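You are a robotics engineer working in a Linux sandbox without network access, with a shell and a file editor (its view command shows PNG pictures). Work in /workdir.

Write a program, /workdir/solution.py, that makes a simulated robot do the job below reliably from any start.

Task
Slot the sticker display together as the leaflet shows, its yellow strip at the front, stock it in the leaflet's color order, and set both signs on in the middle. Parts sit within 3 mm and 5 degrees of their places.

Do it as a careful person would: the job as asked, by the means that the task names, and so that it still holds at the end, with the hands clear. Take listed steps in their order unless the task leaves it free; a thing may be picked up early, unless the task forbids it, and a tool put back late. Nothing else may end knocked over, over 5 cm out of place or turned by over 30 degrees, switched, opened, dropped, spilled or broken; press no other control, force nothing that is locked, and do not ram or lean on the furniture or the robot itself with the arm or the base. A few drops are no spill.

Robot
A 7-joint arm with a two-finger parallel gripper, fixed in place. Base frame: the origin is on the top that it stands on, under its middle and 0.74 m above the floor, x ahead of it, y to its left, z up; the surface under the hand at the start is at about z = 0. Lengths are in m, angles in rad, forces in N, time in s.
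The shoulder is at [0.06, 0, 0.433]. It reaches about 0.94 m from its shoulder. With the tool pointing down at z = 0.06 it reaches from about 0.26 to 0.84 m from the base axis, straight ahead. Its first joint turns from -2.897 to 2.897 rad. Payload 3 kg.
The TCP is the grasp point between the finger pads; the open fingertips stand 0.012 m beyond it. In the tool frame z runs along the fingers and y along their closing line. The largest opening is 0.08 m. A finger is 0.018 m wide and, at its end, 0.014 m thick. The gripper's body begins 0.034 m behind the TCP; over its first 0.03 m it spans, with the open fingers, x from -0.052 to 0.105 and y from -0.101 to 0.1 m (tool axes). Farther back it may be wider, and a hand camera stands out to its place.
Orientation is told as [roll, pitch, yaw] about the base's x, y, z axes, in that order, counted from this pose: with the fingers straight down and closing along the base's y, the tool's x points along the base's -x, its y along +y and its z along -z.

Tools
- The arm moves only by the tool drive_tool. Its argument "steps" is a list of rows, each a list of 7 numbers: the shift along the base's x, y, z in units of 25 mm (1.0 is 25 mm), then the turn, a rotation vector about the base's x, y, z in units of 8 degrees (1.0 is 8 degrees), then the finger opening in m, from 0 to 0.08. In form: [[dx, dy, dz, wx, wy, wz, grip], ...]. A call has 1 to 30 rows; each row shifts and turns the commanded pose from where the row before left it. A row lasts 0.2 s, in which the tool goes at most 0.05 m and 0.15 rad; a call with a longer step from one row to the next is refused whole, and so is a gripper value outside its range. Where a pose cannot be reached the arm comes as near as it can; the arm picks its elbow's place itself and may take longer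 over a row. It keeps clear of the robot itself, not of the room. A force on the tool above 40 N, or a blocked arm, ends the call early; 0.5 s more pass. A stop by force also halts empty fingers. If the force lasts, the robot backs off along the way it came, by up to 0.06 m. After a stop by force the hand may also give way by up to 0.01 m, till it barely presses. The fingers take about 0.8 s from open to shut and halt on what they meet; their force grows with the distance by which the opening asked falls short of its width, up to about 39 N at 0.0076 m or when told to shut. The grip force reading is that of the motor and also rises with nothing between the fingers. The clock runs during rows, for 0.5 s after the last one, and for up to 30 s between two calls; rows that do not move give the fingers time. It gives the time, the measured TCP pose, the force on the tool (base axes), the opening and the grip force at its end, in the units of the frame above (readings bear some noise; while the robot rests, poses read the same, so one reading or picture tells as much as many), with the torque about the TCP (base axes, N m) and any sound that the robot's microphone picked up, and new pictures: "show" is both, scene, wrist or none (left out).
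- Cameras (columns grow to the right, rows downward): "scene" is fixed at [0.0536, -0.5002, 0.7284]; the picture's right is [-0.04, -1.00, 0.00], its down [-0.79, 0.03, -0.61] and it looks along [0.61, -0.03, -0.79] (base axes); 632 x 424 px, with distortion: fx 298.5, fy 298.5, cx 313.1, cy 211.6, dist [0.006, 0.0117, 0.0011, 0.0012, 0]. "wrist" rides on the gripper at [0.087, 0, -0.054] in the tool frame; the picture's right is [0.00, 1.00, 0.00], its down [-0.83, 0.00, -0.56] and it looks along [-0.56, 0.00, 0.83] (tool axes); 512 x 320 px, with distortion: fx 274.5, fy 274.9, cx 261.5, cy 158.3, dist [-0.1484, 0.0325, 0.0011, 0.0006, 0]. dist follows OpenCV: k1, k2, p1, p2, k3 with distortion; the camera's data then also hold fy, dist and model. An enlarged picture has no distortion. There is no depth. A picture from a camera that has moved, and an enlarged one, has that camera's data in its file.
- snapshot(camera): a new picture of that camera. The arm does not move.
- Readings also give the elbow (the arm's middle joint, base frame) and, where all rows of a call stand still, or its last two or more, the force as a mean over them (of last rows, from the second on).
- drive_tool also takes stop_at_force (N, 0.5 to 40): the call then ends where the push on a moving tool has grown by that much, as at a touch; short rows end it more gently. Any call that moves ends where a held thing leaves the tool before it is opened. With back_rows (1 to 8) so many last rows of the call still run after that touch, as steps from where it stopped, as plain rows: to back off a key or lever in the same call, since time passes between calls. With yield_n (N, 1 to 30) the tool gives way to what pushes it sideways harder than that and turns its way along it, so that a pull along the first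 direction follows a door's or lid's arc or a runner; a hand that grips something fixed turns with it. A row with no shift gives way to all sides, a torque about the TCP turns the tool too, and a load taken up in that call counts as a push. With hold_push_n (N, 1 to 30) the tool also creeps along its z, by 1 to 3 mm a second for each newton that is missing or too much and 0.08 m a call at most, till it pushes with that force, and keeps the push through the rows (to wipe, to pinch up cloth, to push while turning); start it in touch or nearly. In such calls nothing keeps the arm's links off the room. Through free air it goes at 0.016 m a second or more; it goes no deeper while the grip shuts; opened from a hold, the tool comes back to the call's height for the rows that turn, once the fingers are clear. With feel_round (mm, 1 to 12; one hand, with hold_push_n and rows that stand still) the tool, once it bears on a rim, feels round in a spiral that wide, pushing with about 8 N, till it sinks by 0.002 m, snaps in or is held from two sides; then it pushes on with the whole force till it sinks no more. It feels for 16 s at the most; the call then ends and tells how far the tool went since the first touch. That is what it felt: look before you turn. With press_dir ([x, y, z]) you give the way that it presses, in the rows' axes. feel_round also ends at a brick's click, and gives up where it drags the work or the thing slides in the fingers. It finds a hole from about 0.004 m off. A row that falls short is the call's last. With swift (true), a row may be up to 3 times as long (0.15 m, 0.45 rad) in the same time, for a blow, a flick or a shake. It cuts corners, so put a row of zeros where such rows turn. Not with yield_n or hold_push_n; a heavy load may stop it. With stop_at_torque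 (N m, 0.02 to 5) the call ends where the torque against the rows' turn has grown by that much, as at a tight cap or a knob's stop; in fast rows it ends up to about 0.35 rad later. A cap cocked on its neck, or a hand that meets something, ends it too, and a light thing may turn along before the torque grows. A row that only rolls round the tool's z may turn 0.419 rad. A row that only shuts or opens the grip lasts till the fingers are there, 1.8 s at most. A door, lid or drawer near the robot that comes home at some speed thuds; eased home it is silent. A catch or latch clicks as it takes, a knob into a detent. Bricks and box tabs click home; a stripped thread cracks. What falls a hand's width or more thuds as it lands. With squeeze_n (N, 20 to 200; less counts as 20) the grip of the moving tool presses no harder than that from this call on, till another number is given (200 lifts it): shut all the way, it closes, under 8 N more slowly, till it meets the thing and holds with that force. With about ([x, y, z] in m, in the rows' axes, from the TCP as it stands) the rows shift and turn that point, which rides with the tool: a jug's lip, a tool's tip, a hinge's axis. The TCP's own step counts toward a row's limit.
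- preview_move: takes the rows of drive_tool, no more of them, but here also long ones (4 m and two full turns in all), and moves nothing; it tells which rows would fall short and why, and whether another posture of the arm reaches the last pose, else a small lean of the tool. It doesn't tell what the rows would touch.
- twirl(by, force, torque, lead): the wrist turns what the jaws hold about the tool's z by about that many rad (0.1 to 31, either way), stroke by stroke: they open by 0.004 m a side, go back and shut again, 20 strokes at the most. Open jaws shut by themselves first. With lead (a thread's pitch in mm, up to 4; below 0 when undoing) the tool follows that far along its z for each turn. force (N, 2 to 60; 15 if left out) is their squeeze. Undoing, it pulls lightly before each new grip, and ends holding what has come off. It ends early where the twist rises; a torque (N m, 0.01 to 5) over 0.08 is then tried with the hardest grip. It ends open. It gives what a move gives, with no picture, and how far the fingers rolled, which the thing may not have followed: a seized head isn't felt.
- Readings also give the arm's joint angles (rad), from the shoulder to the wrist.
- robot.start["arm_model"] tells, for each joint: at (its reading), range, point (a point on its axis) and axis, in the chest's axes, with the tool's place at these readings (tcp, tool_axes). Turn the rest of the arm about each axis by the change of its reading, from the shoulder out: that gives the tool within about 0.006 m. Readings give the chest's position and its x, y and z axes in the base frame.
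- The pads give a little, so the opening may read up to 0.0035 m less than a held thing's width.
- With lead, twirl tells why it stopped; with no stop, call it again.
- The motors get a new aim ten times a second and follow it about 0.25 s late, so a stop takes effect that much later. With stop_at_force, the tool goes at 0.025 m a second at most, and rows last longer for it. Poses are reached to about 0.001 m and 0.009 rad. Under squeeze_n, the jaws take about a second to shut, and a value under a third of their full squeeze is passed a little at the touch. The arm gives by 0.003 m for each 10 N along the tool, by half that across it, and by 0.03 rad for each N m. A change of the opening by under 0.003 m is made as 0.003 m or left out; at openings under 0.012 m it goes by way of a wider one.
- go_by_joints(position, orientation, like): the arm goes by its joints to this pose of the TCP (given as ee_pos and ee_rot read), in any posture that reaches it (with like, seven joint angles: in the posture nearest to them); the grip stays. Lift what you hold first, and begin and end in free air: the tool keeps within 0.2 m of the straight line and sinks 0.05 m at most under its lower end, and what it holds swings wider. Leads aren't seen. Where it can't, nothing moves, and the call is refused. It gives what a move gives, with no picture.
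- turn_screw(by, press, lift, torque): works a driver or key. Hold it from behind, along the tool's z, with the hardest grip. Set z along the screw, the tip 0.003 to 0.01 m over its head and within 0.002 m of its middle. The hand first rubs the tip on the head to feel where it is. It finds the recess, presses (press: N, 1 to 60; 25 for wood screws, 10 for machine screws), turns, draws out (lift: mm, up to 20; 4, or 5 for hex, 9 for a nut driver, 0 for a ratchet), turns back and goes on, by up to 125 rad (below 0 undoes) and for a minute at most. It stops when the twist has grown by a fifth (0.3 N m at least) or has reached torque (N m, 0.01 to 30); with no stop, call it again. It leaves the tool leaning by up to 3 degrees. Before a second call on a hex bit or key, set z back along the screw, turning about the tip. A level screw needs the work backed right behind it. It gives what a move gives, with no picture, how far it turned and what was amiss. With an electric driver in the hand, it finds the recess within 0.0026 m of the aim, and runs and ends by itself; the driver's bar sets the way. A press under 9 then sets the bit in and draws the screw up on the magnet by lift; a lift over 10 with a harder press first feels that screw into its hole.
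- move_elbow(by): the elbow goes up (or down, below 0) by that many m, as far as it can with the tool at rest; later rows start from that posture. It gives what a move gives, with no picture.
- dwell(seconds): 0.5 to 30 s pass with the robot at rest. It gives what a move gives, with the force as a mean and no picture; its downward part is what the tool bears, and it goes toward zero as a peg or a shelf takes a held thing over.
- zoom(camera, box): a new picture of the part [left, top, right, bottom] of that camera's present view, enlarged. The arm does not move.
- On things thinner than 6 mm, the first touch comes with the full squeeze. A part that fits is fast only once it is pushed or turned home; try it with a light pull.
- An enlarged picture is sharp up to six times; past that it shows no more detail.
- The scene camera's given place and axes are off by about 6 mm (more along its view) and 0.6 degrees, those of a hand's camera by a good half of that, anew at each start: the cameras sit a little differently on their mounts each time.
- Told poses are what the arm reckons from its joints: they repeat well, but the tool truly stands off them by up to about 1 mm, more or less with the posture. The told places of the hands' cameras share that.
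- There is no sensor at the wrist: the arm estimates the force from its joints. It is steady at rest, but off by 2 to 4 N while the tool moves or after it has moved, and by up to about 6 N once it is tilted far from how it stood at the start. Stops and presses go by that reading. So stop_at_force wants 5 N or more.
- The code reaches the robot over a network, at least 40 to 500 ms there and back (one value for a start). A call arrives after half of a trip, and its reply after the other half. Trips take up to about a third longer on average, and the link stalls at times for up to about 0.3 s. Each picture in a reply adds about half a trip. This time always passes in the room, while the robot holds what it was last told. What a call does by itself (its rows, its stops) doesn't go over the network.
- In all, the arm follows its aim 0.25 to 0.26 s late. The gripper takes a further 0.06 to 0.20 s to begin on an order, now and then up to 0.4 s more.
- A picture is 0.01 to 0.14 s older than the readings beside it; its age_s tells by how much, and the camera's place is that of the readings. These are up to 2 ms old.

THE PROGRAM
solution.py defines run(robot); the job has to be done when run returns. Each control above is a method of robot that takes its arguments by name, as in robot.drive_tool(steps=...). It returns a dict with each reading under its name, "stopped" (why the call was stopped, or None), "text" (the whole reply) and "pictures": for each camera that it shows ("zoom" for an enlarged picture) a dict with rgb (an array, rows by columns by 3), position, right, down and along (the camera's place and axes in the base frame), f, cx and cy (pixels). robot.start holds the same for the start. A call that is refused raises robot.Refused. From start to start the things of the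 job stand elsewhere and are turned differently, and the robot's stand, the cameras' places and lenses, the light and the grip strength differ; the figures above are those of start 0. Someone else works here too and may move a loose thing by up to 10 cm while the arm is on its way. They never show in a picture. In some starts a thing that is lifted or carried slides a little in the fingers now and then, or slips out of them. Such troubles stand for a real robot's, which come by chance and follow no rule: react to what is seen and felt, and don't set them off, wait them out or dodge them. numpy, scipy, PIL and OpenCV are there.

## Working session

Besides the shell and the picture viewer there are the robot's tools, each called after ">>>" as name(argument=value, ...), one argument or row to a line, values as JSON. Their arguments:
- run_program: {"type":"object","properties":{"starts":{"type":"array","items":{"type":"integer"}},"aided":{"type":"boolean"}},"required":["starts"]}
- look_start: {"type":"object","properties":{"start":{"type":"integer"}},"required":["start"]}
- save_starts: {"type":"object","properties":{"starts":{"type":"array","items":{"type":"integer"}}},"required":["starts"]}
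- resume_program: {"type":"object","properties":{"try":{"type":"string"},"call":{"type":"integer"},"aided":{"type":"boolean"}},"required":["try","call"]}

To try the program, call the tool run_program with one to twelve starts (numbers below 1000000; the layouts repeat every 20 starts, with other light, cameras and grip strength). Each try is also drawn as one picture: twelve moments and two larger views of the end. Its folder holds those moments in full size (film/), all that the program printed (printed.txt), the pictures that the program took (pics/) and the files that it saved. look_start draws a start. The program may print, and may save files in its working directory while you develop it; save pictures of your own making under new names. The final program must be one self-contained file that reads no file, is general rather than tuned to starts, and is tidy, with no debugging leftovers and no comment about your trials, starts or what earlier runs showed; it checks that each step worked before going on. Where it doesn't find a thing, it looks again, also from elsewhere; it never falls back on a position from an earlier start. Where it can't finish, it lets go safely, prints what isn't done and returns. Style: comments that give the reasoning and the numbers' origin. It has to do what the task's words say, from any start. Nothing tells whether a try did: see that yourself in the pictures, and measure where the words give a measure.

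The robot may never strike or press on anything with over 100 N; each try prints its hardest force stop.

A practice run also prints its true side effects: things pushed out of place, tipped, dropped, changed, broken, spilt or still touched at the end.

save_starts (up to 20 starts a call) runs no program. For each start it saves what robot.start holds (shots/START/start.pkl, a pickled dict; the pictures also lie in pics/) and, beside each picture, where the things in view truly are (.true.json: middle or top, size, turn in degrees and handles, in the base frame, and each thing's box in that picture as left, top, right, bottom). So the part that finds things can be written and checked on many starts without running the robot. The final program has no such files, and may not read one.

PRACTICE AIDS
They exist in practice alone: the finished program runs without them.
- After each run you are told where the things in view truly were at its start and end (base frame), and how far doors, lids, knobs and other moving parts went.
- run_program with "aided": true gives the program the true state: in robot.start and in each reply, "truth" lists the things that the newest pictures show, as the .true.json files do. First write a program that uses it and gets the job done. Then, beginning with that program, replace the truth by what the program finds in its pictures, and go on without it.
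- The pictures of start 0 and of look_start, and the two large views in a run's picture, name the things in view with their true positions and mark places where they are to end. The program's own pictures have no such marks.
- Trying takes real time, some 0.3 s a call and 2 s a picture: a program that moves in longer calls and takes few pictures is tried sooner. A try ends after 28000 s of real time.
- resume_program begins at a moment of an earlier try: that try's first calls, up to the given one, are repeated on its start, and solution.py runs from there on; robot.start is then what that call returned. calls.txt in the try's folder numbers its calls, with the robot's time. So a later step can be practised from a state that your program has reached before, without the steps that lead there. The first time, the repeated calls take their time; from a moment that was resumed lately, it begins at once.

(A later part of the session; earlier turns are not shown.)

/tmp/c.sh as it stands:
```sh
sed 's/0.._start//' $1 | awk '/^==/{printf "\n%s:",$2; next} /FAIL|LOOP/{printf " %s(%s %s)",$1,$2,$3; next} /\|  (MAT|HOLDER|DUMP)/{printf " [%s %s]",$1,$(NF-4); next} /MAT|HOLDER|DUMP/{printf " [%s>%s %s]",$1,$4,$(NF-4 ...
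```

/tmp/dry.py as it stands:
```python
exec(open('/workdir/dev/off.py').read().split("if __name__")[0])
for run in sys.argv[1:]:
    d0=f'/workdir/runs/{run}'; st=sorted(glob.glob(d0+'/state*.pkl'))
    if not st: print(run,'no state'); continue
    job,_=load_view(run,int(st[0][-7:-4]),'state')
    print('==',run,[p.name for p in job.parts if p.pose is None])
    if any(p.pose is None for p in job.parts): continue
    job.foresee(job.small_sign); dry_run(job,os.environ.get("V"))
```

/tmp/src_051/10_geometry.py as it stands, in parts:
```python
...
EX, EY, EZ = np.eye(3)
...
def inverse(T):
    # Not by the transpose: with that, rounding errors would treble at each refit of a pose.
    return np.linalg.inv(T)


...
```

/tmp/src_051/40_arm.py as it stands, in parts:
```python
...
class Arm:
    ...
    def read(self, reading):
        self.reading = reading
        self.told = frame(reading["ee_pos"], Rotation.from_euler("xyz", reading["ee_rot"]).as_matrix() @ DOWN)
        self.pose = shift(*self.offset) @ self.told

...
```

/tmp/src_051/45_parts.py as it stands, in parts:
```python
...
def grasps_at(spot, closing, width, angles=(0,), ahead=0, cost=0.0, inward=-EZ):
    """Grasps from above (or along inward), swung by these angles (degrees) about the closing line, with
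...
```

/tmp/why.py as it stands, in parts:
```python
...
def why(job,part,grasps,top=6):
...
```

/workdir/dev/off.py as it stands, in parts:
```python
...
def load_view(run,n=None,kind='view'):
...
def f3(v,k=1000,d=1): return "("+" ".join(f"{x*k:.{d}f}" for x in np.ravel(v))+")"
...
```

```bash
cd /workdir && cat src/40_arm.py; cat dev/off.py; cat dev/hooks.py
```

```text
# ----------------------------------------------------------------------------
# The arm
# ----------------------------------------------------------------------------

DOWN = np.diag([-1.0, 1.0, -1.0])     # the tool's axes where ee_rot reads zero
ROW_SHIFT, ROW_TURN = 0.025, 8 * DEG  # the units of a row of drive_tool
TIP = 0.012                           # the fingertips stand this far beyond the TCP
OPEN = 0.08


class Trouble(Exception):
    """A step did not work; the message says what was seen or felt."""


@functools.lru_cache
def hand_blocks(gap):
    """The hand as blocks (low and high corner, tool frame), measured in side views of it."""
    inner = gap / 2 / MM
    finger = [((-9, inner, -6), (9, inner + 14.5, 12)),         # pad and tip
              ((-10, inner + 6, -11), (10, inner + 18.5, -6)),  # the slant above it
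              ((-10, inner + 8, -16), (10, inner + 22.5, -11)),
              ((-11, inner + 8, -34), (11, inner + 26.5, -16))]
    blocks = finger + [((x0, -y1, z0), (x1, -y0, z1)) for (x0, y0, z0), (x1, y1, z1) in finger]
    blocks += [((-24, -102, -60), (24, 102, -34)),              # body
               ((-33, -104, -130), (33, 104, -60)),
               ((-53, -17, -86), (-26, 17, -44)),               # housing behind it
               ((69, -14, -91), (106, 14, -54)),                # camera
               ((30, -7, -106), (80, 7, -70)),                  # its stalk
               ((-60, -60, -280), (60, 60, -105))]              # wrist
    return np.array(blocks, float) * MM


def distances_to_wrist(points, tool):
    """The forearm ends in a knob of 0.055 m radius, 0.207 m behind the TCP and 0.122 m off the tool's axis.
    Which way it stands off depends on the elbow, which the arm places itself, so all ways count."""
    offsets = points - tool[:3, 3] + 0.207 * tool[:3, 2]
    along = offsets @ tool[:3, 2]
    aside = np.sqrt(np.maximum((offsets ** 2).sum(1) - along ** 2, 0.122 ** 2))
    return np.hypot(aside - 0.122, along) - 0.055


def lowest(tools, blocks):
    """The height of each block's lowest corner, for one tool pose or many."""
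    up = tools[..., None, 2, :3]
    return tools[..., None, 2, 3] + np.minimum(up * blocks[:, 0], up * blocks[:, 1]).sum(-1)


@functools.cache
def fingers_shape(gap):
    """The fingers (gap in mm) and the body as the hand camera sees them: they hide things, and the
    rim of each black pad is a landmark on the tool."""
    shape = Shape("white", 1000.0)
    for low, high in hand_blocks(gap * MM)[:9] / MM:
        shape.solid(corners_of(low - [1, 0.4, 0], high + [0, 0.4, 0]))
    shape.edge_step = 0.2
    for out in (EY, -EY):
        corner = 9 * EX + (gap / 2 + 9.4) * out + 9.4 * EZ
        shape.edge(corner - EZ, corner - 14 * EZ, EX, EX, bright=out)
        shape.edge(corner - out, corner - 9 * out, EX, EX, bright=EZ)
    return shape


def lean_of(T):
    return np.arccos(np.clip(-T[..., 2, 2], -1, 1))


def yaw_of(T):
    """What is left of a tool pose without its lean: a turn about the vertical."""
    return np.arctan2(-T[..., 1, 0] - T[..., 0, 1], T[..., 1, 1] - T[..., 0, 0])


def tool_pose(position, lean=(0, 0, 0), yaw=0.0):
    return frame(position, Rotation.from_rotvec(lean).as_matrix() @ turn(EZ, yaw)[:3, :3] @ DOWN)


class Kinematics:
    """The chain that robot.start describes. It only sorts out poses that the arm can't take."""

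    def __init__(self, start):
        model, chest = start["arm_model"], np.array(start["chest position"])
        self.at = np.array(model["at"])
        self.low, self.high = np.array(model["range"]).T
        self.middle = (self.low + self.high) / 2
        self.points = np.array(model["point"]) + chest
        self.axes = unit(model["axis"])
        self.tool = frame(model["tcp"] + chest, Rotation.from_matrix(np.transpose(model["tool_axes"])).as_matrix())
        self.shoulder = self.points[1]
        wrist = apply(inverse(self.tool), self.points[5])
        self.wrist_back, self.wrist_aside = -wrist[2], np.linalg.norm(wrist[:2])
        folded = self.at + (np.arange(7) == 3) * (self.high[3] - 0.1 - self.at[3])
        self.nearest = np.linalg.norm(self.forward(folded[None])[1][0, 5] - self.shoulder)

    def forward(self, joints):
        """Tool poses, and each joint's point and axis, for rows of joint angles."""
        R, t = np.tile(np.eye(3), (len(joints), 1, 1)), np.zeros((len(joints), 3))
        points, axes = [], []
        for i, (point, axis) in enumerate(zip(self.points, self.axes)):
            points.append(R @ point + t)
            axes.append(R @ axis)
            R = R @ Rotation.from_rotvec(np.outer(joints[:, i] - self.at[i], axis)).as_matrix()
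            t = points[-1] - R @ point
        tools = np.tile(np.eye(4), (len(joints), 1, 1))
        tools[:, :3, :3], tools[:, :3, 3] = R @ self.tool[:3, :3], R @ self.tool[:3, 3] + t
        return tools, np.stack(points, 1), np.stack(axes, 1)

    def wrist_turn(self, T):
        """The last joint's angle for this pose, roughly; it has no wrap inside its range."""
        angle = np.arctan2(T[..., 1, 3] - self.shoulder[1], T[..., 0, 3] - self.shoulder[0]) - yaw_of(T)
        return self.middle[6] + (angle - self.middle[6] + np.pi) % (2 * np.pi) - np.pi

    def solve(self, poses, spare=0.06):
        """Joint angles with the elbow up, and whether each pose is reached, spare rad off the stops."""
        poses = np.array(poses)
        joints = np.array([[heading(T[:3, 3] - self.shoulder), 0.5, 0, 1.9, 0, 0.7, self.wrist_turn(T)]
                           for T in poses])
        low, high = self.low + spare, self.high - spare
        low[3] = 0.5    # the arm is straight at 0.47: beyond that the elbow would snap through
        for k in range(40):
            tools, points, axes = self.forward(joints)
            spin = Rotation.from_matrix(poses[:, :3, :3] @ tools[:, :3, :3].transpose(0, 2, 1)).as_rotvec()
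            error = np.c_[poses[:, :3, 3] - tools[:, :3, 3], 0.2 * spin]
            reached = np.linalg.norm(error, axis=1) < 0.001
            if reached.all():
                break
            J = np.concatenate([np.cross(axes, tools[:, None, :3, 3] - points), 0.2 * axes], 2)
            ease = np.where((joints <= low) | (joints >= high), 0.2, 1.0) * [1, 1, 0.3, 1, 0.6, 1, 1]
            J = J * ease[:, :, None]
            damped = J.transpose(0, 2, 1) @ J + (2e-3 if k < 8 else 5e-5) * np.eye(6)
            step = ease * (J @ np.linalg.solve(damped, error[:, :, None]))[:, :, 0]
            step *= np.minimum(1, 0.4 / np.maximum(abs(step).max(1, keepdims=True), 1e-9))
            joints = np.clip(joints + step, low, high)
        return joints, reached

    def eased(self, T, most=45 * DEG):
        """Near its own base the arm can't fold enough for an upright hand: this leans it outward as far as needed."""
        out = unit((T[:3, 3] - self.shoulder) * [1, 1, 0])
        for lean in np.arange(0, np.clip(most, 0.01, 45 * DEG), 1.5 * DEG):
            axes = turn(np.cross(EZ, out), lean)[:3, :3] @ T[:3, :3]
            along = axes[:, 2]
            wrist = T[:3, 3] - self.wrist_back * along - self.wrist_aside * unit(out - (out @ along) * along)
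            if np.linalg.norm(wrist - self.shoulder) > self.nearest:
                break
        return frame(T[:3, 3], axes)

    def swing(self, A, B, step=0.03):
        """Poses on the way from A to B, turning the way that keeps the last joint in its range."""
        ends = [np.r_[T[:3, 3], unit(np.cross(-EZ, T[:3, 2])) * lean_of(T), self.wrist_turn(T)] for T in (A, B)]
        change = ends[1] - ends[0]
        count = 1 + int(max(np.linalg.norm(change[:3]), 0.25 * np.linalg.norm(change[3:])) / step)
        return [tool_pose(e[:3], e[3:6], heading(e[:3] - self.shoulder) - e[6])
                for e in np.linspace(*ends, count + 1)[1:]]


class Arm:
    """Moves in the base frame, on top of drive_tool's relative rows."""

    def __init__(self, robot):
        self.robot = robot
        self.chain = Kinematics(robot.start)
        self.grip = OPEN
        self.offset = np.zeros(3)     # from the readings to where the pictures put the hand
        self.read(robot.start)
        # Rows add to the commanded pose, which no reading tells. The hand stands up to 0.5 mm off it, anew
        # after each move, so rows reckoned from the readings would add that error to the next one.
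        self.aim = self.told

    def read(self, reading):
        self.reading = reading
        self.told = frame(reading["ee_pos"], Rotation.from_euler("xyz", reading["ee_rot"]).as_matrix() @ DOWN)
        self.pose = shift(*self.offset) @ self.told

    @property
    def gap(self):
        return self.reading["finger_gap"]

    @property
    def commanded(self):
        return shift(*self.offset) @ self.aim

    def drive(self, ends, **options):
        """One call, with a row for each of these poses (as the readings would tell them)."""
        legs = list(itertools.pairwise([self.aim, *ends]))
        rows = [[*(B - A)[:3, 3] / ROW_SHIFT, *untwist(B @ inverse(A))[3:] / ROW_TURN, self.grip] for A, B in legs]
        self.read(self.robot.drive_tool(steps=np.array(rows).tolist(), **options))
        stopped = self.reading["stopped"]
        if not stopped:
            self.aim = ends[-1]
        elif "row's line" in stopped:
            spots = [between(A, B, share) for A, B in legs for share in np.linspace(0, 1, 6)]
            self.aim = min(spots, key=lambda T: np.linalg.norm((T - self.told)[:3, 3]))
        else:
            self.aim = self.told
        return stopped

    def follow(self, path, pace=0.045, spin=0.14, **options):
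        """Goes through these poses at so many m and rad a row, at most. Returns why it stopped, or None."""
        ends, feeling = [self.aim], "stop_at_force" in options
        path = shift(*-self.offset) @ np.array(path)
        for T, following in itertools.zip_longest(path, path[1:]):
            last = ends[-1]
            need = (np.array(apart(last, T)) / [pace, spin]).max()
            # In free air, a corner gets a row's end but a gentle bend needn't.
            if feeling or following is None or need > 0.5 or (
                    need > 0.02 and unit((T - last)[:3, 3]) @ unit((following - T)[:3, 3]) < 0.95):
                ends += [between(last, T, share) for share in np.linspace(0, 1, 2 + int(need))[1:]]
        for first in range(1, len(ends), 30):
            if self.drive(ends[first:first + 30], **options):
                return self.reading["stopped"]
        if not feeling:     # the readings slowly correct the aim; twice their scatter off, they overrule it
            off = (np.array(apart(self.aim, self.told)) / [0.0008, 0.007]).max()
            self.aim = between(self.aim, self.told, max(0.2, 1 - 1 / max(off, 1)))
        return None

    def set_grip(self, opening, **options):
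        self.grip = float(np.clip(opening, 0, OPEN))
        self.drive([self.aim], **options)

    def unwind(self):
        """Takes the plainest posture for the present pose: the elbow straight over the line to the hand."""
        with contextlib.suppress(self.robot.Refused):
            self.read(self.robot.go_by_joints(position=self.reading["ee_pos"], orientation=self.reading["ee_rot"],
                                              like=[0, 0, 0, 2.0, 0, 0.8, 0]))
            self.aim = self.told


# offline helpers: load solution + a saved view as a Job
import sys, os, pickle, glob, time
sys.path.insert(0,'/workdir/dev')
exec(''.join(open(f).read() for f in sorted(glob.glob('/workdir/src/*.py'))))
from util import save
class FakeRobot:
    def __init__(s,start): s.start=start
_h=open('/workdir/dev/hooks.py').read(); exec(_h[_h.index('def _restore'):_h.index('def _dump')])
def load_view(run,n=None,kind='view'):
    d0=glob.glob(f'/workdir/runs/{run}')[0]
    f=sorted(glob.glob(d0+'/view*.pkl'))[-1] if n is None else f'{d0}/{kind}{n:03d}.pkl'
    d=pickle.load(open(f,'rb'))
    st=d0+'/start.pkl'
    job=Job(FakeRobot(pickle.load(open(st if os.path.exists(st) else f"/workdir/shots/{int(d0.split('start')[-1])%20}/start.pkl",'rb'))))
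    _restore(job,d); H=d['hand']
    job.arm.read(dict(job.arm.reading,finger_gap=d['gap'])); job.arm.pose=job.arm.aim=H; job.truth=d['truth']
    if 'rgb' not in d: return job,None
    T=d['told']
    view=View(dict(rgb=d['rgb'],position=T[:3,3],right=T[:3,0],down=T[:3,1],along=T[:3,2],f=d['f'],cx=d['centre'][0],cy=d['centre'][1]),job.camera if kind=='view' else Camera(),Thing('hand',fingers_shape(round(d['gap']/MM*2)/2),H))
    return job,view
def draw(view,things,scale=2):
    im=np.clip(view.rgb,0,255).astype(np.uint8); im=cv2.resize(im,None,fx=scale,fy=scale,interpolation=cv2.INTER_CUBIC)
    for t in things:
        P,sl,off=edge_offsets(view,t,[o for o in things if o is not t],2)
        for q,o in zip((view.project(P)+.5)*scale-.5,off): cv2.circle(im,tuple(int(x) for x in np.round(q)),0,(0,255,0) if abs(o)<0.8 else (255,0,255),-1)
    return np.ascontiguousarray(im[::-1,::-1])
def dry_run(job,verbose=True,only=None):
    for w in job.sequence if only is None else [job.by[only]]:
        for k in range(12):
            if w.placed: break
            t=time.time(); c=job.next_carry(w)
            if not c:
                print('   FAIL',w.name,'r %.2f'%np.linalg.norm(w.middle[:2]),f3(apply(inverse(job.base.pose),w.middle),d=0),'t %.1f'%(time.time()-t)); w.pose=job.places(w)[0]; w.placed=True; break
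            part,last,goal=c.part,c.stop.kind=='home',c.stop.pose
            l=lean_of(c.grasp.over(part.pose))/DEG
            if verbose or not last or c.price>4.5 or time.time()-t>2: print('  ',w.name,'|',part.name if part is not w else '','' if last else c.stop.kind.upper()+f3(apply(inverse(job.base.pose),goal[:3,3]),d=0)+str(goal[2,:3].round(1)),f3(c.grasp.tool[:3,3],d=0),'w %.0f'%(c.grasp.width*1000),'lean %.0f %.0f'%(l,lean_of(goal@c.grasp.tool)/DEG),'roll %.0f'%(c.grasp.roll/DEG),'price %.2f open %.0f t %.1f'%(c.price-3,c.opening*1000,time.time()-t))
            if not part.carrier and not part.holder:
                cells=np.argwhere(np.isfinite(job.bare.votes)); job.bare.votes[tuple(cells[np.linalg.norm(job.bare.points(cells)-part.middle*[1,1,0],axis=1)<0.045].T)]=1
            part.pose=goal; part.placed=last; part.shut_in=False
        else: print('   LOOP',w.name)
def f3(v,k=1000,d=1): return "("+" ".join(f"{x*k:.{d}f}" for x in np.ravel(v))+")"
def six(T):
    s=untwist(T); return f3(s[:3])+f3(s[3:],1/DEG)
if __name__=='__main__':
    # off.py run scale cols n n n : overlays with the poses known at the next saved view
    run,scale,cols=sys.argv[1],int(sys.argv[2]),int(sys.argv[3]); ims=[]
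    for n in sys.argv[4:]:
        job,view=load_view(run,int(n)); ims.append(draw(view,job.things(),scale) if scale>1 else np.ascontiguousarray(view.rgb.astype(np.uint8)[::-1,::-1]))
        cv2.putText(ims[-1],n,(4,14),0,0.5,(255,0,255),1)
    save('a',ims,cols)

# ---- dev hooks (not part of the final program)
import time as _time, pickle as _pickle, traceback as _tb, os as _os, json as _json
_CFG = _json.load(open('/workdir/dev/cfg.json'))
_CFG.update(_CFG.get('per', {}).get(_os.getcwd().split('start')[-1], {}))
_LOG = open("log.txt", "w"); _JOINTS = open("joints.txt", "w")
_S = dict(n=0, truth=[], job=None, t0=_time.time(), k=0, sim=0)
class _Stop(BaseException): pass
def log(*a):
    print(f"[{_S['n']:3d} {_S['sim']:4.0f}s]", *a, file=_LOG, flush=True)
def _f(v, k=1000, d=1):
    return "(" + " ".join(f"{x*k:.{d}f}" for x in np.ravel(v)) + ")"
def _six(T):
    s = untwist(T); return _f(s[:3]) + _f(s[3:], 1 / DEG)
class _Robot:
    def __init__(self, r, start): self.r = r; self.start = start; self.Refused = r.Refused
    def __getattr__(self, name):
        fn = getattr(self.r, name)
        def call(**kw):
            if _time.time() - _S['t0'] > _CFG['real']: raise _Stop('watchdog')
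            if _S['n'] - _S.get('n0', 0) >= _CFG.get('calls', 1e9): raise _Stop('calls')
            out = fn(**kw); _S['n'] += 1; _S['sim'] = out.get('time_s', _S['sim'])
            if out.get('truth'): _S['truth'] = out['truth']
            if name == 'drive_tool':
                _S['text'] = out['text']
                if out['stopped'] and 'stop_at_force' not in kw or out['stopped'] and 'force' not in str(out['stopped']) and 'touch' not in str(out['stopped']): log('STOPPED', out['stopped'], '|', out['text'][:300].replace('\n', ' '))
            for line in out.get('text', '').split('\n'):
                if 'sound' in line.lower() or 'heard' in line.lower(): log('SOUND', line)
                if 'leant' in line or 'struck' in line or 'outside' in line: log('LEANT', line, out.get('joint angles'))
            if 'joint angles' in out: print(_S['n'], *out['joint angles'], file=_JOINTS, flush=True)
            return out
        return call
def _wrap(cls, name, after=None, before=None):
    fn = getattr(cls, name)
    def w(self, *a, **k):
        ctx = before(self, *a, **k) if before else None
        try: out = fn(self, *a, **k)
        except Trouble as e:
            if not getattr(e, 'logged', 0):
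                log('TROUBLE in', name, ':', e); e.logged = 1
                if 'short' in str(e): log('   goal', _f(a[0][-1][:3, 3]) if name == 'move' else '', 'text', _S['text'].replace('\n', ' ')[:900])
            raise
        if after: after(self, ctx, out, *a, **k)
        return out
    setattr(cls, name, w)
def _state(self):
    return dict(gap=self.arm.gap, error=self.camera.error, gain=self.camera.gain, hand=self.arm.pose, reading={k: v for k, v in self.arm.reading.items() if k in ('ee_pos', 'ee_rot', 'finger_gap', 'time_s', 'joint angles')},
                things={t.name: t.pose for t in self.backdrop() + [self.mat] if t.name != 'holder'}, holders=[(t.shape.size[0], t.pose) for t in self.holders], owners={p.name: p.holder.pose for p in self.parts if p.holder in self.holders}, may_lie=[p.name for p in self.parts if p.may_lie], held_by=self.held_by and tuple(self.held_by), placed=[p.name for p in self.parts if p.placed],
                held=self.held and self.held.name, bare=self.bare.votes.astype(np.float16), grasp=self.grasp, truth=_S['truth'], mount=self.mount, offset=self.arm.offset, held_gap=self.held_gap, taken_from=self.taken_from,
                sequence=[p.name for p in self.sequence], doubt=[p.name for p in self.parts if p.in_doubt], mishaps=self.mishaps, aim=self.arm.aim, last_seen={p.name: p.last_seen for p in self.parts}, grip=self.arm.grip, ceiling=self.unseen)
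def _restore(job, d):
    job.by = {t.name: t for t in job.parts + [job.base, job.leaflet, job.mat, job.table, job.pedestal]}
    for name, pose in d['things'].items(): job.by[name].pose = pose
    job.holders = []
    if job.mat.pose is not None: job.level = job.mat.pose[2, 3]
    owners = d.get('owners') or {p.name: P for p, (l, P) in zip(sorted([p for p in job.parts if p.holder], key=lambda part: -len(part.shape.specks) * part.shape.speck_area), d['holders'])}
    for n, P in owners.items(): job.by[n].holder.pose = P; job.holders.append(job.by[n].holder)
    for n in d.get('may_lie', []): job.by[n].may_lie = True
    job.held_by = d.get('held_by') and Grasp(*d['held_by'])
    for name in d['placed']: job.by[name].placed = True
    job.held = job.by[d['held']] if d['held'] else None; job.grasp = d['grasp']; job.held_gap = d.get('held_gap', d['gap']); job.taken_from = d.get('taken_from')
    job.camera.error, job.camera.gain, job.unseen = d['error'], d['gain'], d.get('ceiling', 0.135)
    job.mount, job.arm.offset, job.arm.grip = d.get('mount', job.mount), d.get('offset', np.zeros(3)), d.get('grip', OPEN)
    job.bare.votes = d['bare'].astype(float)
    if 'sequence' in d: job.sequence = [job.by[n] for n in d['sequence']]
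    for i, p in enumerate(job.sequence[9:-1]): assign(p, i // 3, 2 - i % 3)
    for n in d.get('doubt', []): job.by[n].in_doubt = True
    job.mishaps = list(d.get('mishaps', []))
    for n, v in d.get('last_seen', {}).items(): job.by[n].last_seen = v
def _dump(self, view, name):
    _pickle.dump(dict(_state(self), rgb=view.rgb.astype(np.uint8), told=view.told, f=view.f, centre=view.centre), open(f"{name}{_S['n']:03d}.pkl", "wb"))
_wrap(Bench, 'snap', lambda self, ctx, view, *a, **k: _dump(self, view, 'view'))
def _true(self, part):
    key = {'side': 'side', 'rail': 'rail', 'box': part.name.split()[0]}.get(part.name.split()[1], part.name.split()[0])
    L = _S['truth'] if isinstance(_S['truth'], list) else _S['truth'].get('things', [])
    L = [t for t in L if key in t['name'] and 'centre' in t]
    if not L or part.pose is None: return ''
    t = min(L, key=lambda t: np.linalg.norm(t['centre'] - part.middle))
    return ' TRUE-est ' + _f(self.base.pose[:3, :3].T @ (t['centre'] - part.middle), d=0) + ' tilt %s/%.0f' % (t.get('tilt'), np.arccos(np.clip(part.pose[2, 2], -1, 1)) / DEG) + ' yaw %.0f' % ((t['yaw'] - heading(part.pose[:3, 0]) / DEG + 45) % 90 - 45)
def _track(self, before, out, part, view, *a):
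    if out is False or (out and (apart(before, part.pose)[0] > 0.003 or apart(before, part.pose)[1] > 0.05)):
        log('  track', part.name, out, 'merit %.2f' % _S.get('merit', 0), _six(inverse(before) @ part.pose), _true(self, part))
_wrap(Job, 'track', _track, lambda self, part, view, *a: part.pose)
_refine = refine
def refine(*a):
    _S['merit'] = _refine(*a); return _S['merit']
_fit = fit
def fit(*a, **k):
    out = _fit(*a, **k); _S['share'] = out[0]; return out
_wrap(Bench, 'seek', lambda self, c, out, part, *a, **k: _S.get('started') and log('  seek', part.name, out, out and _f(part.middle), _true(self, part)))
def _sd(self, before, out, view=None):
    d = apart(before, self.base.pose)
    if not out or _S['share'] < 0.8 or d[0] > 0.0007 or d[1] > 0.004: log('  display', out, 'share %.2f' % _S['share'], _six(inverse(before) @ self.base.pose))
_wrap(Job, 'sight_display', _sd, lambda self, view=None: self.base.pose)
def _sh(self, before, out, view):
    log('  held merit %.2f' % out, _six(inverse(before) @ self.grasp), 'gap %.1f' % (self.arm.gap * 1000), _true(self, self.held))
    if _CFG.get('scene') and self.held:
        v = View(self.robot.start['pictures']['scene'], Camera()); u = v.project(self.held.middle)
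        u = np.clip(u, (66, 44), (566, 380)); box = [int(x) for x in np.r_[u - (66, 44), u + (66, 44)]]
        _dump(self, View(self.robot.zoom(camera='scene', box=box)['pictures']['zoom'], Camera()), 'scene')
_wrap(Job, 'sight_held', _sh, lambda self, view: self.grasp)
def _lower(self, c, out, goal, *a):
    T = inverse(self.base.pose); r = self.arm.reading
    log('  lower h=%.1f' % (out * 1000), 'off', _f((T[:3, :3] @ (self.held.pose[:3, 3] - goal[:3, 3]))[:2]), 'F', _f(T[:3, :3] @ r['contact_force'], 1, 0), '' if r['stopped'] else 'free', 'LIMIT' if 'limit' in str(r['stopped']) else '')
_wrap(Job, 'lower', _lower)
def _take(self, c, out, part, grasp):
    log('  took', part.name, _f(grasp.tool[:3, 3], d=0), 'w %.0f open %.0f gap %.1f lean %.0f roll %.0f price %.2f' % (grasp.width * 1000, _S['carry'].opening * 1000, self.arm.gap * 1000, lean_of(self.arm.pose) / DEG, grasp.roll / DEG, _S['carry'].price), 'r %.2f' % np.linalg.norm(self.arm.pose[:2, 3]), c)
def _pre(self, part):
    _S['started'] = 1; log(part.name.upper(), 'real %.0f cpu %.0f j3 %.1f' % (_time.time() - _S['t0'], _time.process_time(), self.arm.reading['joint angles'][2]))
    _pickle.dump(_state(self), open(f"state{_S['n']:03d}.pkl", "wb"))
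    if _CFG.get('until', '-') in part.name: raise _Stop('until')
_wrap(Job, 'take', _take, lambda self, part, plan: _true(self, part))
_wrap(Job, 'advance', None, _pre)
_wrap(Job, 'approach', lambda self, c, out, w: (_S.update(carry=out), out is None and log('  already in place')))
_wrap(Job, 'set_down', lambda self, c, out, goal, *a: log('  parked at', _f(apply(inverse(self.base.pose), goal[:3, 3]), d=0), 'up', goal[2, :3].round(1)))
_wrap(Bench, 'lose', None, lambda self, part: log('  LOST', part.name))
_wrap(Arm, 'unwind', lambda self, c, out: log('  unwound', c, self.reading['joint angles']), lambda self: self.reading['joint angles'])
def _insp(self, c, out, part, views):
    m = frame(part.shape.middle); d = apart(self.nearest_place(part) @ m, part.pose @ m)
    log('  inspect', part.name, 'ok' if out else 'BAD', len(views), 'merit %.2f %.1f mm %.1f deg' % (_S['merit'], d[0] * 1000, d[1] / DEG), _f(apply(inverse(self.base.pose), part.pose[:3, 3]) - np.array(part.place) * MM), _true(self, part))
_wrap(Job, 'inspect', _insp)
def _refit(self, before, out, part, view):
    if part is _S.get('taking'):
        log('  last look %.2f' % out, _six(inverse(before) @ part.pose), _true(self, part))
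_wrap(Job, 'refit', _refit, lambda self, part, view: part.pose)
_wrap(Job, 'close_in', lambda *a: _S.update(taking=None), lambda self, part, plan: _S.update(taking=part))
_mbv = merit_by_view
def merit_by_view(*a):
    out = _mbv(*a); _S.setdefault('finds', []).append(round(float(out), 2)); return out
_wrap(Bench, 'judge', lambda self, c, out, part, *a: log('  STUDIED', part.name, out, _S['finds'], out and ('at ' + _f(apply(inverse(self.base.pose), part.middle), d=0) + ' up %s' % part.pose[2, :3].round(2)), _true(self, part)), lambda self, *a: _S.update(finds=[], merit=0))
_wrap(Job, 'recover', None, lambda self: (_S.update(taking=None), log('  RECOVER', self.held and self.held.name)))
_wrap(Job, 'review', None, lambda self: log('REVIEW'))
_wrap(Job, 'plan', lambda self, c, out, part, *a, **k: (_time.process_time() - c > 2 or not out) and log('  plan', part.name, 'cpu %.1f' % (_time.process_time() - c), out and out.part.name), lambda *a, **k: _time.process_time())
for _n in ('insert', 'hover', 'travel', 'move', 'find', 'make_sure_of'): _wrap(Job, _n)
# drops on purpose: cfg "drops": {part name or "box": share of the carry}
_travel = Job.travel
def _dropping(self, goal):
    want = _CFG.get('drops', {}); key = self.held and next((k for k in want if k in self.held.name and _S.setdefault('dropped', []).count(k) < want[k] and self.held.name not in _S['dropped']), None)
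    if key:
        _S['dropped'] += list({key, self.held.name}); path = self.route(goal); rng = np.random.default_rng(_S['n'])
        k = int(len(path) * rng.uniform(*_CFG.get('where', (0.15, 0.7)))); self.arm.follow(path[:k + 1], pace=0.03); g = self.arm.grip
        self.arm.grip = self.arm.gap + 0.004; self.arm.follow(path[k + 1:k + 3] or path[-1:], pace=0.03); self.arm.set_grip(g)
        log('  DROPPED ON PURPOSE', self.held.name, 'from %.0f mm' % ((self.underside(self.arm.pose) - self.level) * 1000)); self.check_hold()
    _travel(self, goal)
Job.travel = _dropping
_see_to = Job.see_to
Job.see_to = lambda self, part: None if _CFG.get('skip', '-') in part.name else _see_to(self, part)
_run = run
def run(robot):
    start = robot.start
    if 'arm_model' not in start or start['time_s'] > 1:
        def _when(folder, n): return float([l for l in open(f'{folder}/calls.txt') if l.split()[0] == str(n)][0].split()[1])
        folder, n = min(_CFG['resume'], key=lambda r: abs(_when(*r) - start['time_s'])); _S['n'] = n; _S['n0'] = n
        log('RESUMED', folder, n, start.get('time_s'), start.get('joint angles'))
        start = _pickle.load(open(f'{folder}/start.pkl', 'rb'))
        f = f'{folder}/state{n:03d}.pkl'
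        d = _pickle.load(open(f if _os.path.exists(f) else f'{folder}/view{n:03d}.pkl', 'rb'))
        def prepare(job):
            _S['started'] = 1; _restore(job, d); job.arm.read(robot.start if 'ee_pos' in robot.start else dict(start, **d['reading'])); job.arm.aim = job.arm.told
            if _CFG.get('exp'): exec(open(_CFG['exp']).read(), dict(globals(), job=job)); raise _Stop('exp')
        Job.prepare = prepare
    _pickle.dump(start, open('start.pkl', 'wb')); log('CFG', _os.getcwd(), _CFG.get('drops'))
    try: _run(_Robot(robot, start))
    except _Stop as e: log('STOP', e)
    except Exception: log(_tb.format_exc()); raise
    log('END real %.0f' % (_time.time() - _S['t0']))
```

```bash
cd /workdir && d=$(ls -d runs/051*start373); echo $d; tail -45 $d/log.txt | cut -c1-200; ls $d/state*.pkl | tail -8; cat /tmp/why.py; cat /tmp/d20.sh
```

```text
runs/051_start373
[662 1812s] SMALL SIGN real 2054 cpu 291 j3 -0.6
[666 1827s]   display False share 0.84 (0.0 -0.0 0.1)(0.0 -0.0 -0.0)
[674 1856s]   STUDIED small sign True [0.64, 1.35, 0.95] at (-56 -37 28) up [ 0.   -0.02  1.  ] 
[674 1856s]   plan small sign cpu 0.9 None
[674 1856s] TROUBLE in approach : there is no way to grip the small sign
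[674 1856s]   RECOVER None
[676 1861s] SMALL SIGN real 2083 cpu 295 j3 -0.6
[680 1876s]   display False share 0.86 (0.0 0.1 0.0)(0.0 -0.0 -0.0)
[688 1906s]   STUDIED small sign True [1.33, 0.82] at (-55 -37 28) up [-0.   -0.02  1.  ] 
[688 1906s]   plan small sign cpu 0.9 None
[688 1906s] TROUBLE in approach : there is no way to grip the small sign
[688 1906s]   RECOVER None
[690 1911s] SMALL SIGN real 2114 cpu 299 j3 -0.7
[694 1925s]   display False share 0.83 (-0.0 -0.1 0.0)(0.0 -0.0 -0.0)
[702 1955s]   STUDIED small sign True [0.75, 1.34, 0.83] at (-56 -37 28) up [-0.   -0.02  1.  ] 
[702 1955s]   plan small sign cpu 0.9 None
[702 1955s] TROUBLE in approach : there is no way to grip the small sign
[702 1955s]   RECOVER None
[704 1959s] SMALL SIGN real 2144 cpu 302 j3 -0.8
[708 1974s]   display False share 0.84 (0.4 0.2 -0.1)(0.0 -0.0 0.0)
[716 2003s]   STUDIED small sign True [1.05, 1.32, 0.89] at (-56 -37 29) up [-0.   -0.02  1.  ] 
[716 2003s]   plan small sign cpu 0.8 None
[716 2003s] TROUBLE in approach : there is no way to grip the small sign
[716 2003s]   RECOVER None
[718 2008s] SMALL SIGN real 2177 cpu 306 j3 -0.9
[722 2023s]   display False share 0.84 (-0.3 -0.4 -0.1)(0.0 -0.0 0.0)
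[730 2052s]   STUDIED small sign True [1.02, 1.41, 0.92] at (-56 -37 28) up [-0.   -0.02  1.  ] 
[730 2052s]   plan small sign cpu 0.8 None
[730 2052s] TROUBLE in approach : there is no way to grip the small sign
[730 2052s]   RECOVER None
[732 2057s] SMALL SIGN real 2207 cpu 309 j3 -0.9
[734 2066s]   unwound [0.913, -0.286, -0.855, 2.227, -0.243, 1.115, 0.187] [0.01, -0.185, -0.01, 2.238, -0.005, 1.084, 0.003]
[736 2071s]   display False share 0.83 (0.1 0.3 -0.1)(0.0 -0.0 -0.0)
[744 2100s]   STUDIED small sign True [0.75, 1.37, 0.95] at (-56 -37 29) up [-0.01 -0.02  1.  ] 
[744 2100s]   plan small sign cpu 0.7 None
[744 2100s] TROUBLE in approach : there is no way to grip the small sign
[744 2100s]   RECOVER None
[746 2105s] SMALL SIGN real 2235 cpu 312 j3 -0.8
[750 2120s]   display False share 0.85 (-0.1 0.0 0.2)(0.0 -0.0 -0.0)
[758 2149s]   STUDIED small sign True [0.98, 1.38, 1.37] at (-55 -37 28) up [-0.01 -0.02  1.  ] 
[758 2149s]   plan small sign cpu 0.8 None
[758 2149s] TROUBLE in approach : there is no way to grip the small sign
[758 2149s]   RECOVER None
[760 2153s]   RECOVER None
[763 2156s] END real 2265
runs/051_start373/state648.pkl
runs/051_start373/state662.pkl
runs/051_start373/state676.pkl
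runs/051_start373/state690.pkl
runs/051_start373/state704.pkl
runs/051_start373/state718.pkl
runs/051_start373/state732.pkl
runs/051_start373/state746.pkl
exec(open('/workdir/dev/off.py').read().split("if __name__")[0])
def why(job,part,grasps,top=6):
    ch=Chains(job,part,grasps,[Stop(job.places(part)[0],0,0,'home')],[]) if part.place else None
    ch.check_reach(PICK,0); rows=[]
    for g,gr in enumerate(grasps):
        if not np.isfinite(ch.prices[PICK,0,g]): continue
        hands=ch.hands(PICK,0,g); rooms=np.min([ch.obstacles.from_hand(T,gap) for T,gap in hands],axis=0)
        rows.append((rooms.min(),[(t.name,round(r*1000,1)) for t,r in zip(ch.obstacles.things,rooms) if r<0.004],f3(gr.tool[:3,3],d=0),'w %.0f lean %.0f roll %.0f head %.1f'%(gr.width*1000,lean_of(hands[0][0])/DEG,gr.roll/DEG,job.headroom(*hands[0])*1000),(job.base.pose[:3,:3].T@hands[0][0][:3,2]).round(1)))
    print(len(grasps),'grasps',len(rows),'reachable')
    for r in sorted(rows,key=lambda r:(-r[0],len(r[1])))[:top]: print('  %.1f'%(r[0]*1000),*r[1:])
if __name__=='__main__':
  for run,n,name in (('049_start331',179,'header sign'),('049_start330',237,'small sign'),('049_start337',None,'header sign')):
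    ns=sorted(int(f[-7:-4]) for f in glob.glob(f'/workdir/runs/{run}/state*.pkl')); k=[x for x in ns if x>=(n or 281)][0]
    job,_=load_view(run,k,'state'); part=job.by[name]
    rel=inverse(job.base.pose)@part.pose; print(run,k,name,f3(rel[:3,3]),rel[:3,:3].round(2).tolist(),'leaflet',f3((inverse(job.base.pose)@job.leaflet.pose)[:3,3]))
    why(job,part,part.grasps); why(job,part,rough_grasps(part,job.floor(part.middle),job.base.pose[:3,0]))
set -- $(cat /tmp/R20)
python3 /tmp/dry.py ${@:1:10} > /tmp/d_a.txt 2>&1 & python3 /tmp/dry.py ${@:11:10} > /tmp/d_b.txt 2>&1; wait; cat /tmp/d_a.txt /tmp/d_b.txt > /tmp/d.txt; /tmp/c.sh /tmp/d.txt
```

```bash
cd /workdir && cat > /tmp/t373.py <<'E'
exec(open('/tmp/why.py').read().split("if __name__=='__main__':\n  for")[0])
job,_=load_view('051_start373',676,'state'); part=job.by['small sign']
print([p.name for p in job.parts if not p.placed])
rel=inverse(job.base.pose)@part.pose; print(f3(rel[:3,3]),rel[:3,:3].round(2).tolist())
why(job,part,part.grasps,4)
for ahead in (6,6.5,7,7.5):
  for h in (31,35):
    g=grasps_at(h*EZ,EX,36,range(-20,21,10),ahead=ahead)
    print(ahead,h); why(job,part,g,3)
E
timeout 200 python3 -u /tmp/t373.py; grep -n "SMALL SIGN\|small sign" runs/051_start373/log.txt | head -12; sed -n '/^\[2[01][0-9] /p;/^\[23[0-9] /p' runs/051_start373/log.txt | cut -c1-220 | head -40
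```

```text
['small sign']
(-55.7 -36.9 12.7) [[-1.0, 0.0, 0.01], [-0.0, -1.0, -0.02], [0.01, -0.02, 1.0]]
56 grasps 38 reachable
  0.0 [('left side', np.float64(1.0)), ('red box', np.float64(0.0)), ('orange box', np.float64(0.0))] (0 0 31) w 36 lean 41 roll 0 head 27.6 [-0.   0.7 -0.8]
  0.0 [('left side', np.float64(1.0)), ('red box', np.float64(0.0)), ('orange box', np.float64(0.0))] (0 0 31) w 36 lean 41 roll 0 head 45.8 [-0.   0.7 -0.8]
  0.0 [('left side', np.float64(0.2)), ('red box', np.float64(0.0)), ('orange box', np.float64(0.0))] (0 0 31) w 36 lean 21 roll 0 head 46.4 [-0.   0.4 -0.9]
  0.0 [('left side', np.float64(2.4)), ('red box', np.float64(0.0)), ('orange box', np.float64(0.0))] (0 0 35) w 36 lean 41 roll 0 head 31.6 [-0.   0.7 -0.8]
6 31
10 grasps 10 reachable
  0.0 [('red box', np.float64(0.0)), ('orange box', np.float64(0.2))] (0 6 30) w 36 lean 11 roll 0 head 46.1 [-0.   0.2 -1. ]
  0.0 [('left side', np.float64(4.0)), ('red box', np.float64(0.0)), ('orange box', np.float64(0.0))] (0 6 29) w 36 lean 21 roll 0 head 44.2 [-0.   0.4 -0.9]
  0.0 [('red box', np.float64(0.0)), ('orange box', np.float64(0.6)), ('green box', np.float64(0.0))] (0 6 31) w 36 lean 1 roll 0 head 48.5 [-0.  0. -1.]
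6 35
10 grasps 10 reachable
  0.0 [('red box', np.float64(0.0)), ('orange box', np.float64(0.0))] (0 6 33) w 36 lean 21 roll 0 head 48.2 [-0.   0.4 -0.9]
  0.0 [('red box', np.float64(0.0)), ('orange box', np.float64(0.2))] (0 6 34) w 36 lean 11 roll 0 head 50.1 [-0.   0.2 -1. ]
  0.0 [('red box', np.float64(0.0)), ('orange box', np.float64(0.7))] (0 6 35) w 36 lean 1 roll 0 head 52.5 [-0.  0. -1.]
6.5 31
10 grasps 10 reachable
  0.0 [('red box', np.float64(0.1)), ('orange box', np.float64(1.1)), ('green box', np.float64(0.0))] (0 7 31) w 36 lean 1 roll 0 head 48.5 [-0.  0. -1.]
  0.0 [('red box', np.float64(0.0)), ('orange box', np.float64(0.0))] (0 6 29) w 36 lean 21 roll 0 head 44.0 [-0.   0.4 -0.9]
  0.0 [('red box', np.float64(0.0)), ('orange box', np.float64(0.7))] (0 6 30) w 36 lean 11 roll 0 head 46.0 [-0.   0.2 -1. ]
6.5 35
10 grasps 10 reachable
  0.1 [('red box', np.float64(0.1)), ('orange box', np.float64(1.2))] (0 7 35) w 36 lean 1 roll 0 head 52.5 [-0.  0. -1.]
  0.0 [('red box', np.float64(0.0)), ('orange box', np.float64(0.0))] (0 6 33) w 36 lean 21 roll 0 head 48.0 [-0.   0.4 -0.9]
  0.0 [('red box', np.float64(0.0)), ('orange box', np.float64(0.7))] (0 6 34) w 36 lean 11 roll 0 head 50.0 [-0.   0.2 -1. ]
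7 31
10 grasps 10 reachable
  0.0 [('red box', np.float64(0.0)), ('orange box', np.float64(1.2))] (0 7 30) w 36 lean 11 roll 0 head 45.9 [-0.   0.2 -1. ]
  0.0 [('red box', np.float64(0.6)), ('orange box', np.float64(1.6)), ('green box', np.float64(0.0))] (0 7 31) w 36 lean 1 roll 0 head 48.5 [-0.  0. -1.]
  0.0 [('red box', np.float64(0.0)), ('orange box', np.float64(0.0))] (0 7 29) w 36 lean 21 roll 0 head 43.8 [-0.   0.4 -0.9]
7 35
10 grasps 10 reachable
  0.6 [('red box', np.float64(0.6)), ('orange box', np.float64(1.7))] (0 7 35) w 36 lean 1 roll 0 head 52.5 [-0.  0. -1.]
  0.1 [('red box', np.float64(0.1)), ('orange box', np.float64(1.2))] (0 7 34) w 36 lean 11 roll 0 head 49.9 [-0.   0.2 -1. ]
  0.0 [('red box', np.float64(0.0)), ('orange box', np.float64(0.0))] (0 7 33) w 36 lean 21 roll 0 head 47.8 [-0.   0.4 -0.9]
7.5 31
10 grasps 10 reachable
  0.5 [('red box', np.float64(0.5)), ('orange box', np.float64(1.6))] (0 7 30) w 36 lean 11 roll 0 head 45.8 [-0.   0.2 -1. ]
  0.0 [('red box', np.float64(1.1)), ('orange box', np.float64(2.1)), ('green box', np.float64(0.0))] (0 8 31) w 36 lean 1 roll 0 head 48.4 [-0.  0. -1.]
  0.0 [('red box', np.float64(0.0)), ('orange box', np.float64(0.0))] (0 7 28) w 36 lean 21 roll 0 head 43.6 [-0.   0.4 -0.9]
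7.5 35
10 grasps 10 reachable
  1.1 [('red box', np.float64(1.1)), ('orange box', np.float64(2.2))] (0 8 35) w 36 lean 1 roll 0 head 52.4 [-0.  0. -1.]
  0.6 [('red box', np.float64(0.6)), ('orange box', np.float64(1.7))] (0 7 34) w 36 lean 11 roll 0 head 49.8 [-0.   0.2 -1. ]
  0.0 [('red box', np.float64(0.0)), ('orange box', np.float64(0.0))] (0 7 32) w 36 lean 21 roll 0 head 47.6 [-0.   0.4 -0.9]
65:[157  369s] SMALL SIGN real 470 cpu 45 j3 -0.3
66:[164  393s]   STUDIED small sign True [1.26, 1.28, 1.27] at (102 123 -3) up [-0. -0.  1.] 
68:[171  404s]   took small sign (0 0 35) w 36 open 44 gap 35.4 lean 0 roll 0 price 4.10 r 0.54 
78:[184  436s]   inspect small sign ok 2 merit 1.31 1.6 mm 1.2 deg (-0.9 1.0 -0.2) 
315:[614 1653s]   inspect small sign BAD 2 merit 0.58 1.7 mm 1.2 deg (-0.9 1.0 -0.2) 
318:[617 1660s]   inspect small sign BAD 2 merit 0.42 1.7 mm 1.2 deg (-0.9 1.0 -0.0) 
320:[619 1666s]   inspect small sign BAD 3 merit -0.03 1.7 mm 1.2 deg (-0.9 1.0 -0.0) 
334:[622 1674s] SMALL SIGN real 1971 cpu 279 j3 0.2
336:[632 1709s]   STUDIED small sign True [0.9, 0.36, 1.34] at (-56 -37 28) up [ 0.01 -0.02  1.  ] 
337:[632 1709s]   plan small sign cpu 0.9 None
338:[632 1709s] TROUBLE in approach : there is no way to grip the small sign
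340:[634 1714s] SMALL SIGN real 1996 cpu 283 j3 -0.4
[200  466s]   seek yellow box True (570.7 -147.5 50.8)  TRUE-est (-1 -1 -1) tilt 90/90 yaw -38
[207  488s]   STUDIED yellow box True [1.56, 1.58, 1.36] at (-1 -22 23) up [-1. -0.  0.]  TRUE-est (-1 -1 -1) tilt 90/90 yaw 12
[207  488s]   plan yellow box cpu 15.4 yellow box
[211  522s]   seek red box False False  TRUE-est (-1 0 -1) tilt 0/0 yaw 0
[211  522s]   plan yellow box cpu 15.6 yellow box
[213  542s]   last look 1.60 (0.0 -0.0 0.4)(0.2 0.0 -0.0)  TRUE-est (-1 -1 -1) tilt 90/90 yaw 14
[214  544s] TROUBLE in move : the arm fell 14 mm and 0 degrees short (stopped in row 5: the force on the tool changed by as much as was asked; the commanded pose now lies on the row's line, as far along as the tool got)
[214  544s]    goal (577.9 -155.2 69.3) text time_s: 544.0 ee_pos: [0.5787, -0.1568, 0.0827] ee_rot: [0.005, 0.007, 2.325] contact_force: [-0.4, -0.6, 1.6] torque: [0.14, 0.0, 0.08] finger_gap: 0.0751 grasp_force: 0.4 jo
[214  544s]   RECOVER None
[216  547s] YELLOW BOX real 698 cpu 88 j3 0.2
[218  549s]   display False share 0.77 (0.1 0.2 -0.1)(0.0 0.0 -0.0)
[230  613s]   last look 1.55 (-0.0 0.3 -0.1)(0.0 0.0 -0.0)  TRUE-est (-1 -1 -0) tilt 90/90 yaw 22
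[231  615s] TROUBLE in move : the arm fell 16 mm and 0 degrees short (stopped in row 5: the force on the tool changed by as much as was asked; the commanded pose now lies on the row's line, as far along as the tool got)
[231  615s]    goal (578.3 -154.8 68.7) text time_s: 615.0 ee_pos: [0.579, -0.1577, 0.0837] ee_rot: [-0.009, 0.264, -0.789] contact_force: [-0.2, -0.4, 4.7] torque: [0.03, -0.03, 0.09] finger_gap: 0.0721 grasp_force: 0.0
[231  615s]   RECOVER None
[233  619s] YELLOW BOX real 806 cpu 114 j3 -0.0
[236  628s]   display False share 0.76 (-0.2 -0.1 0.3)(0.0 -0.0 0.0)
```

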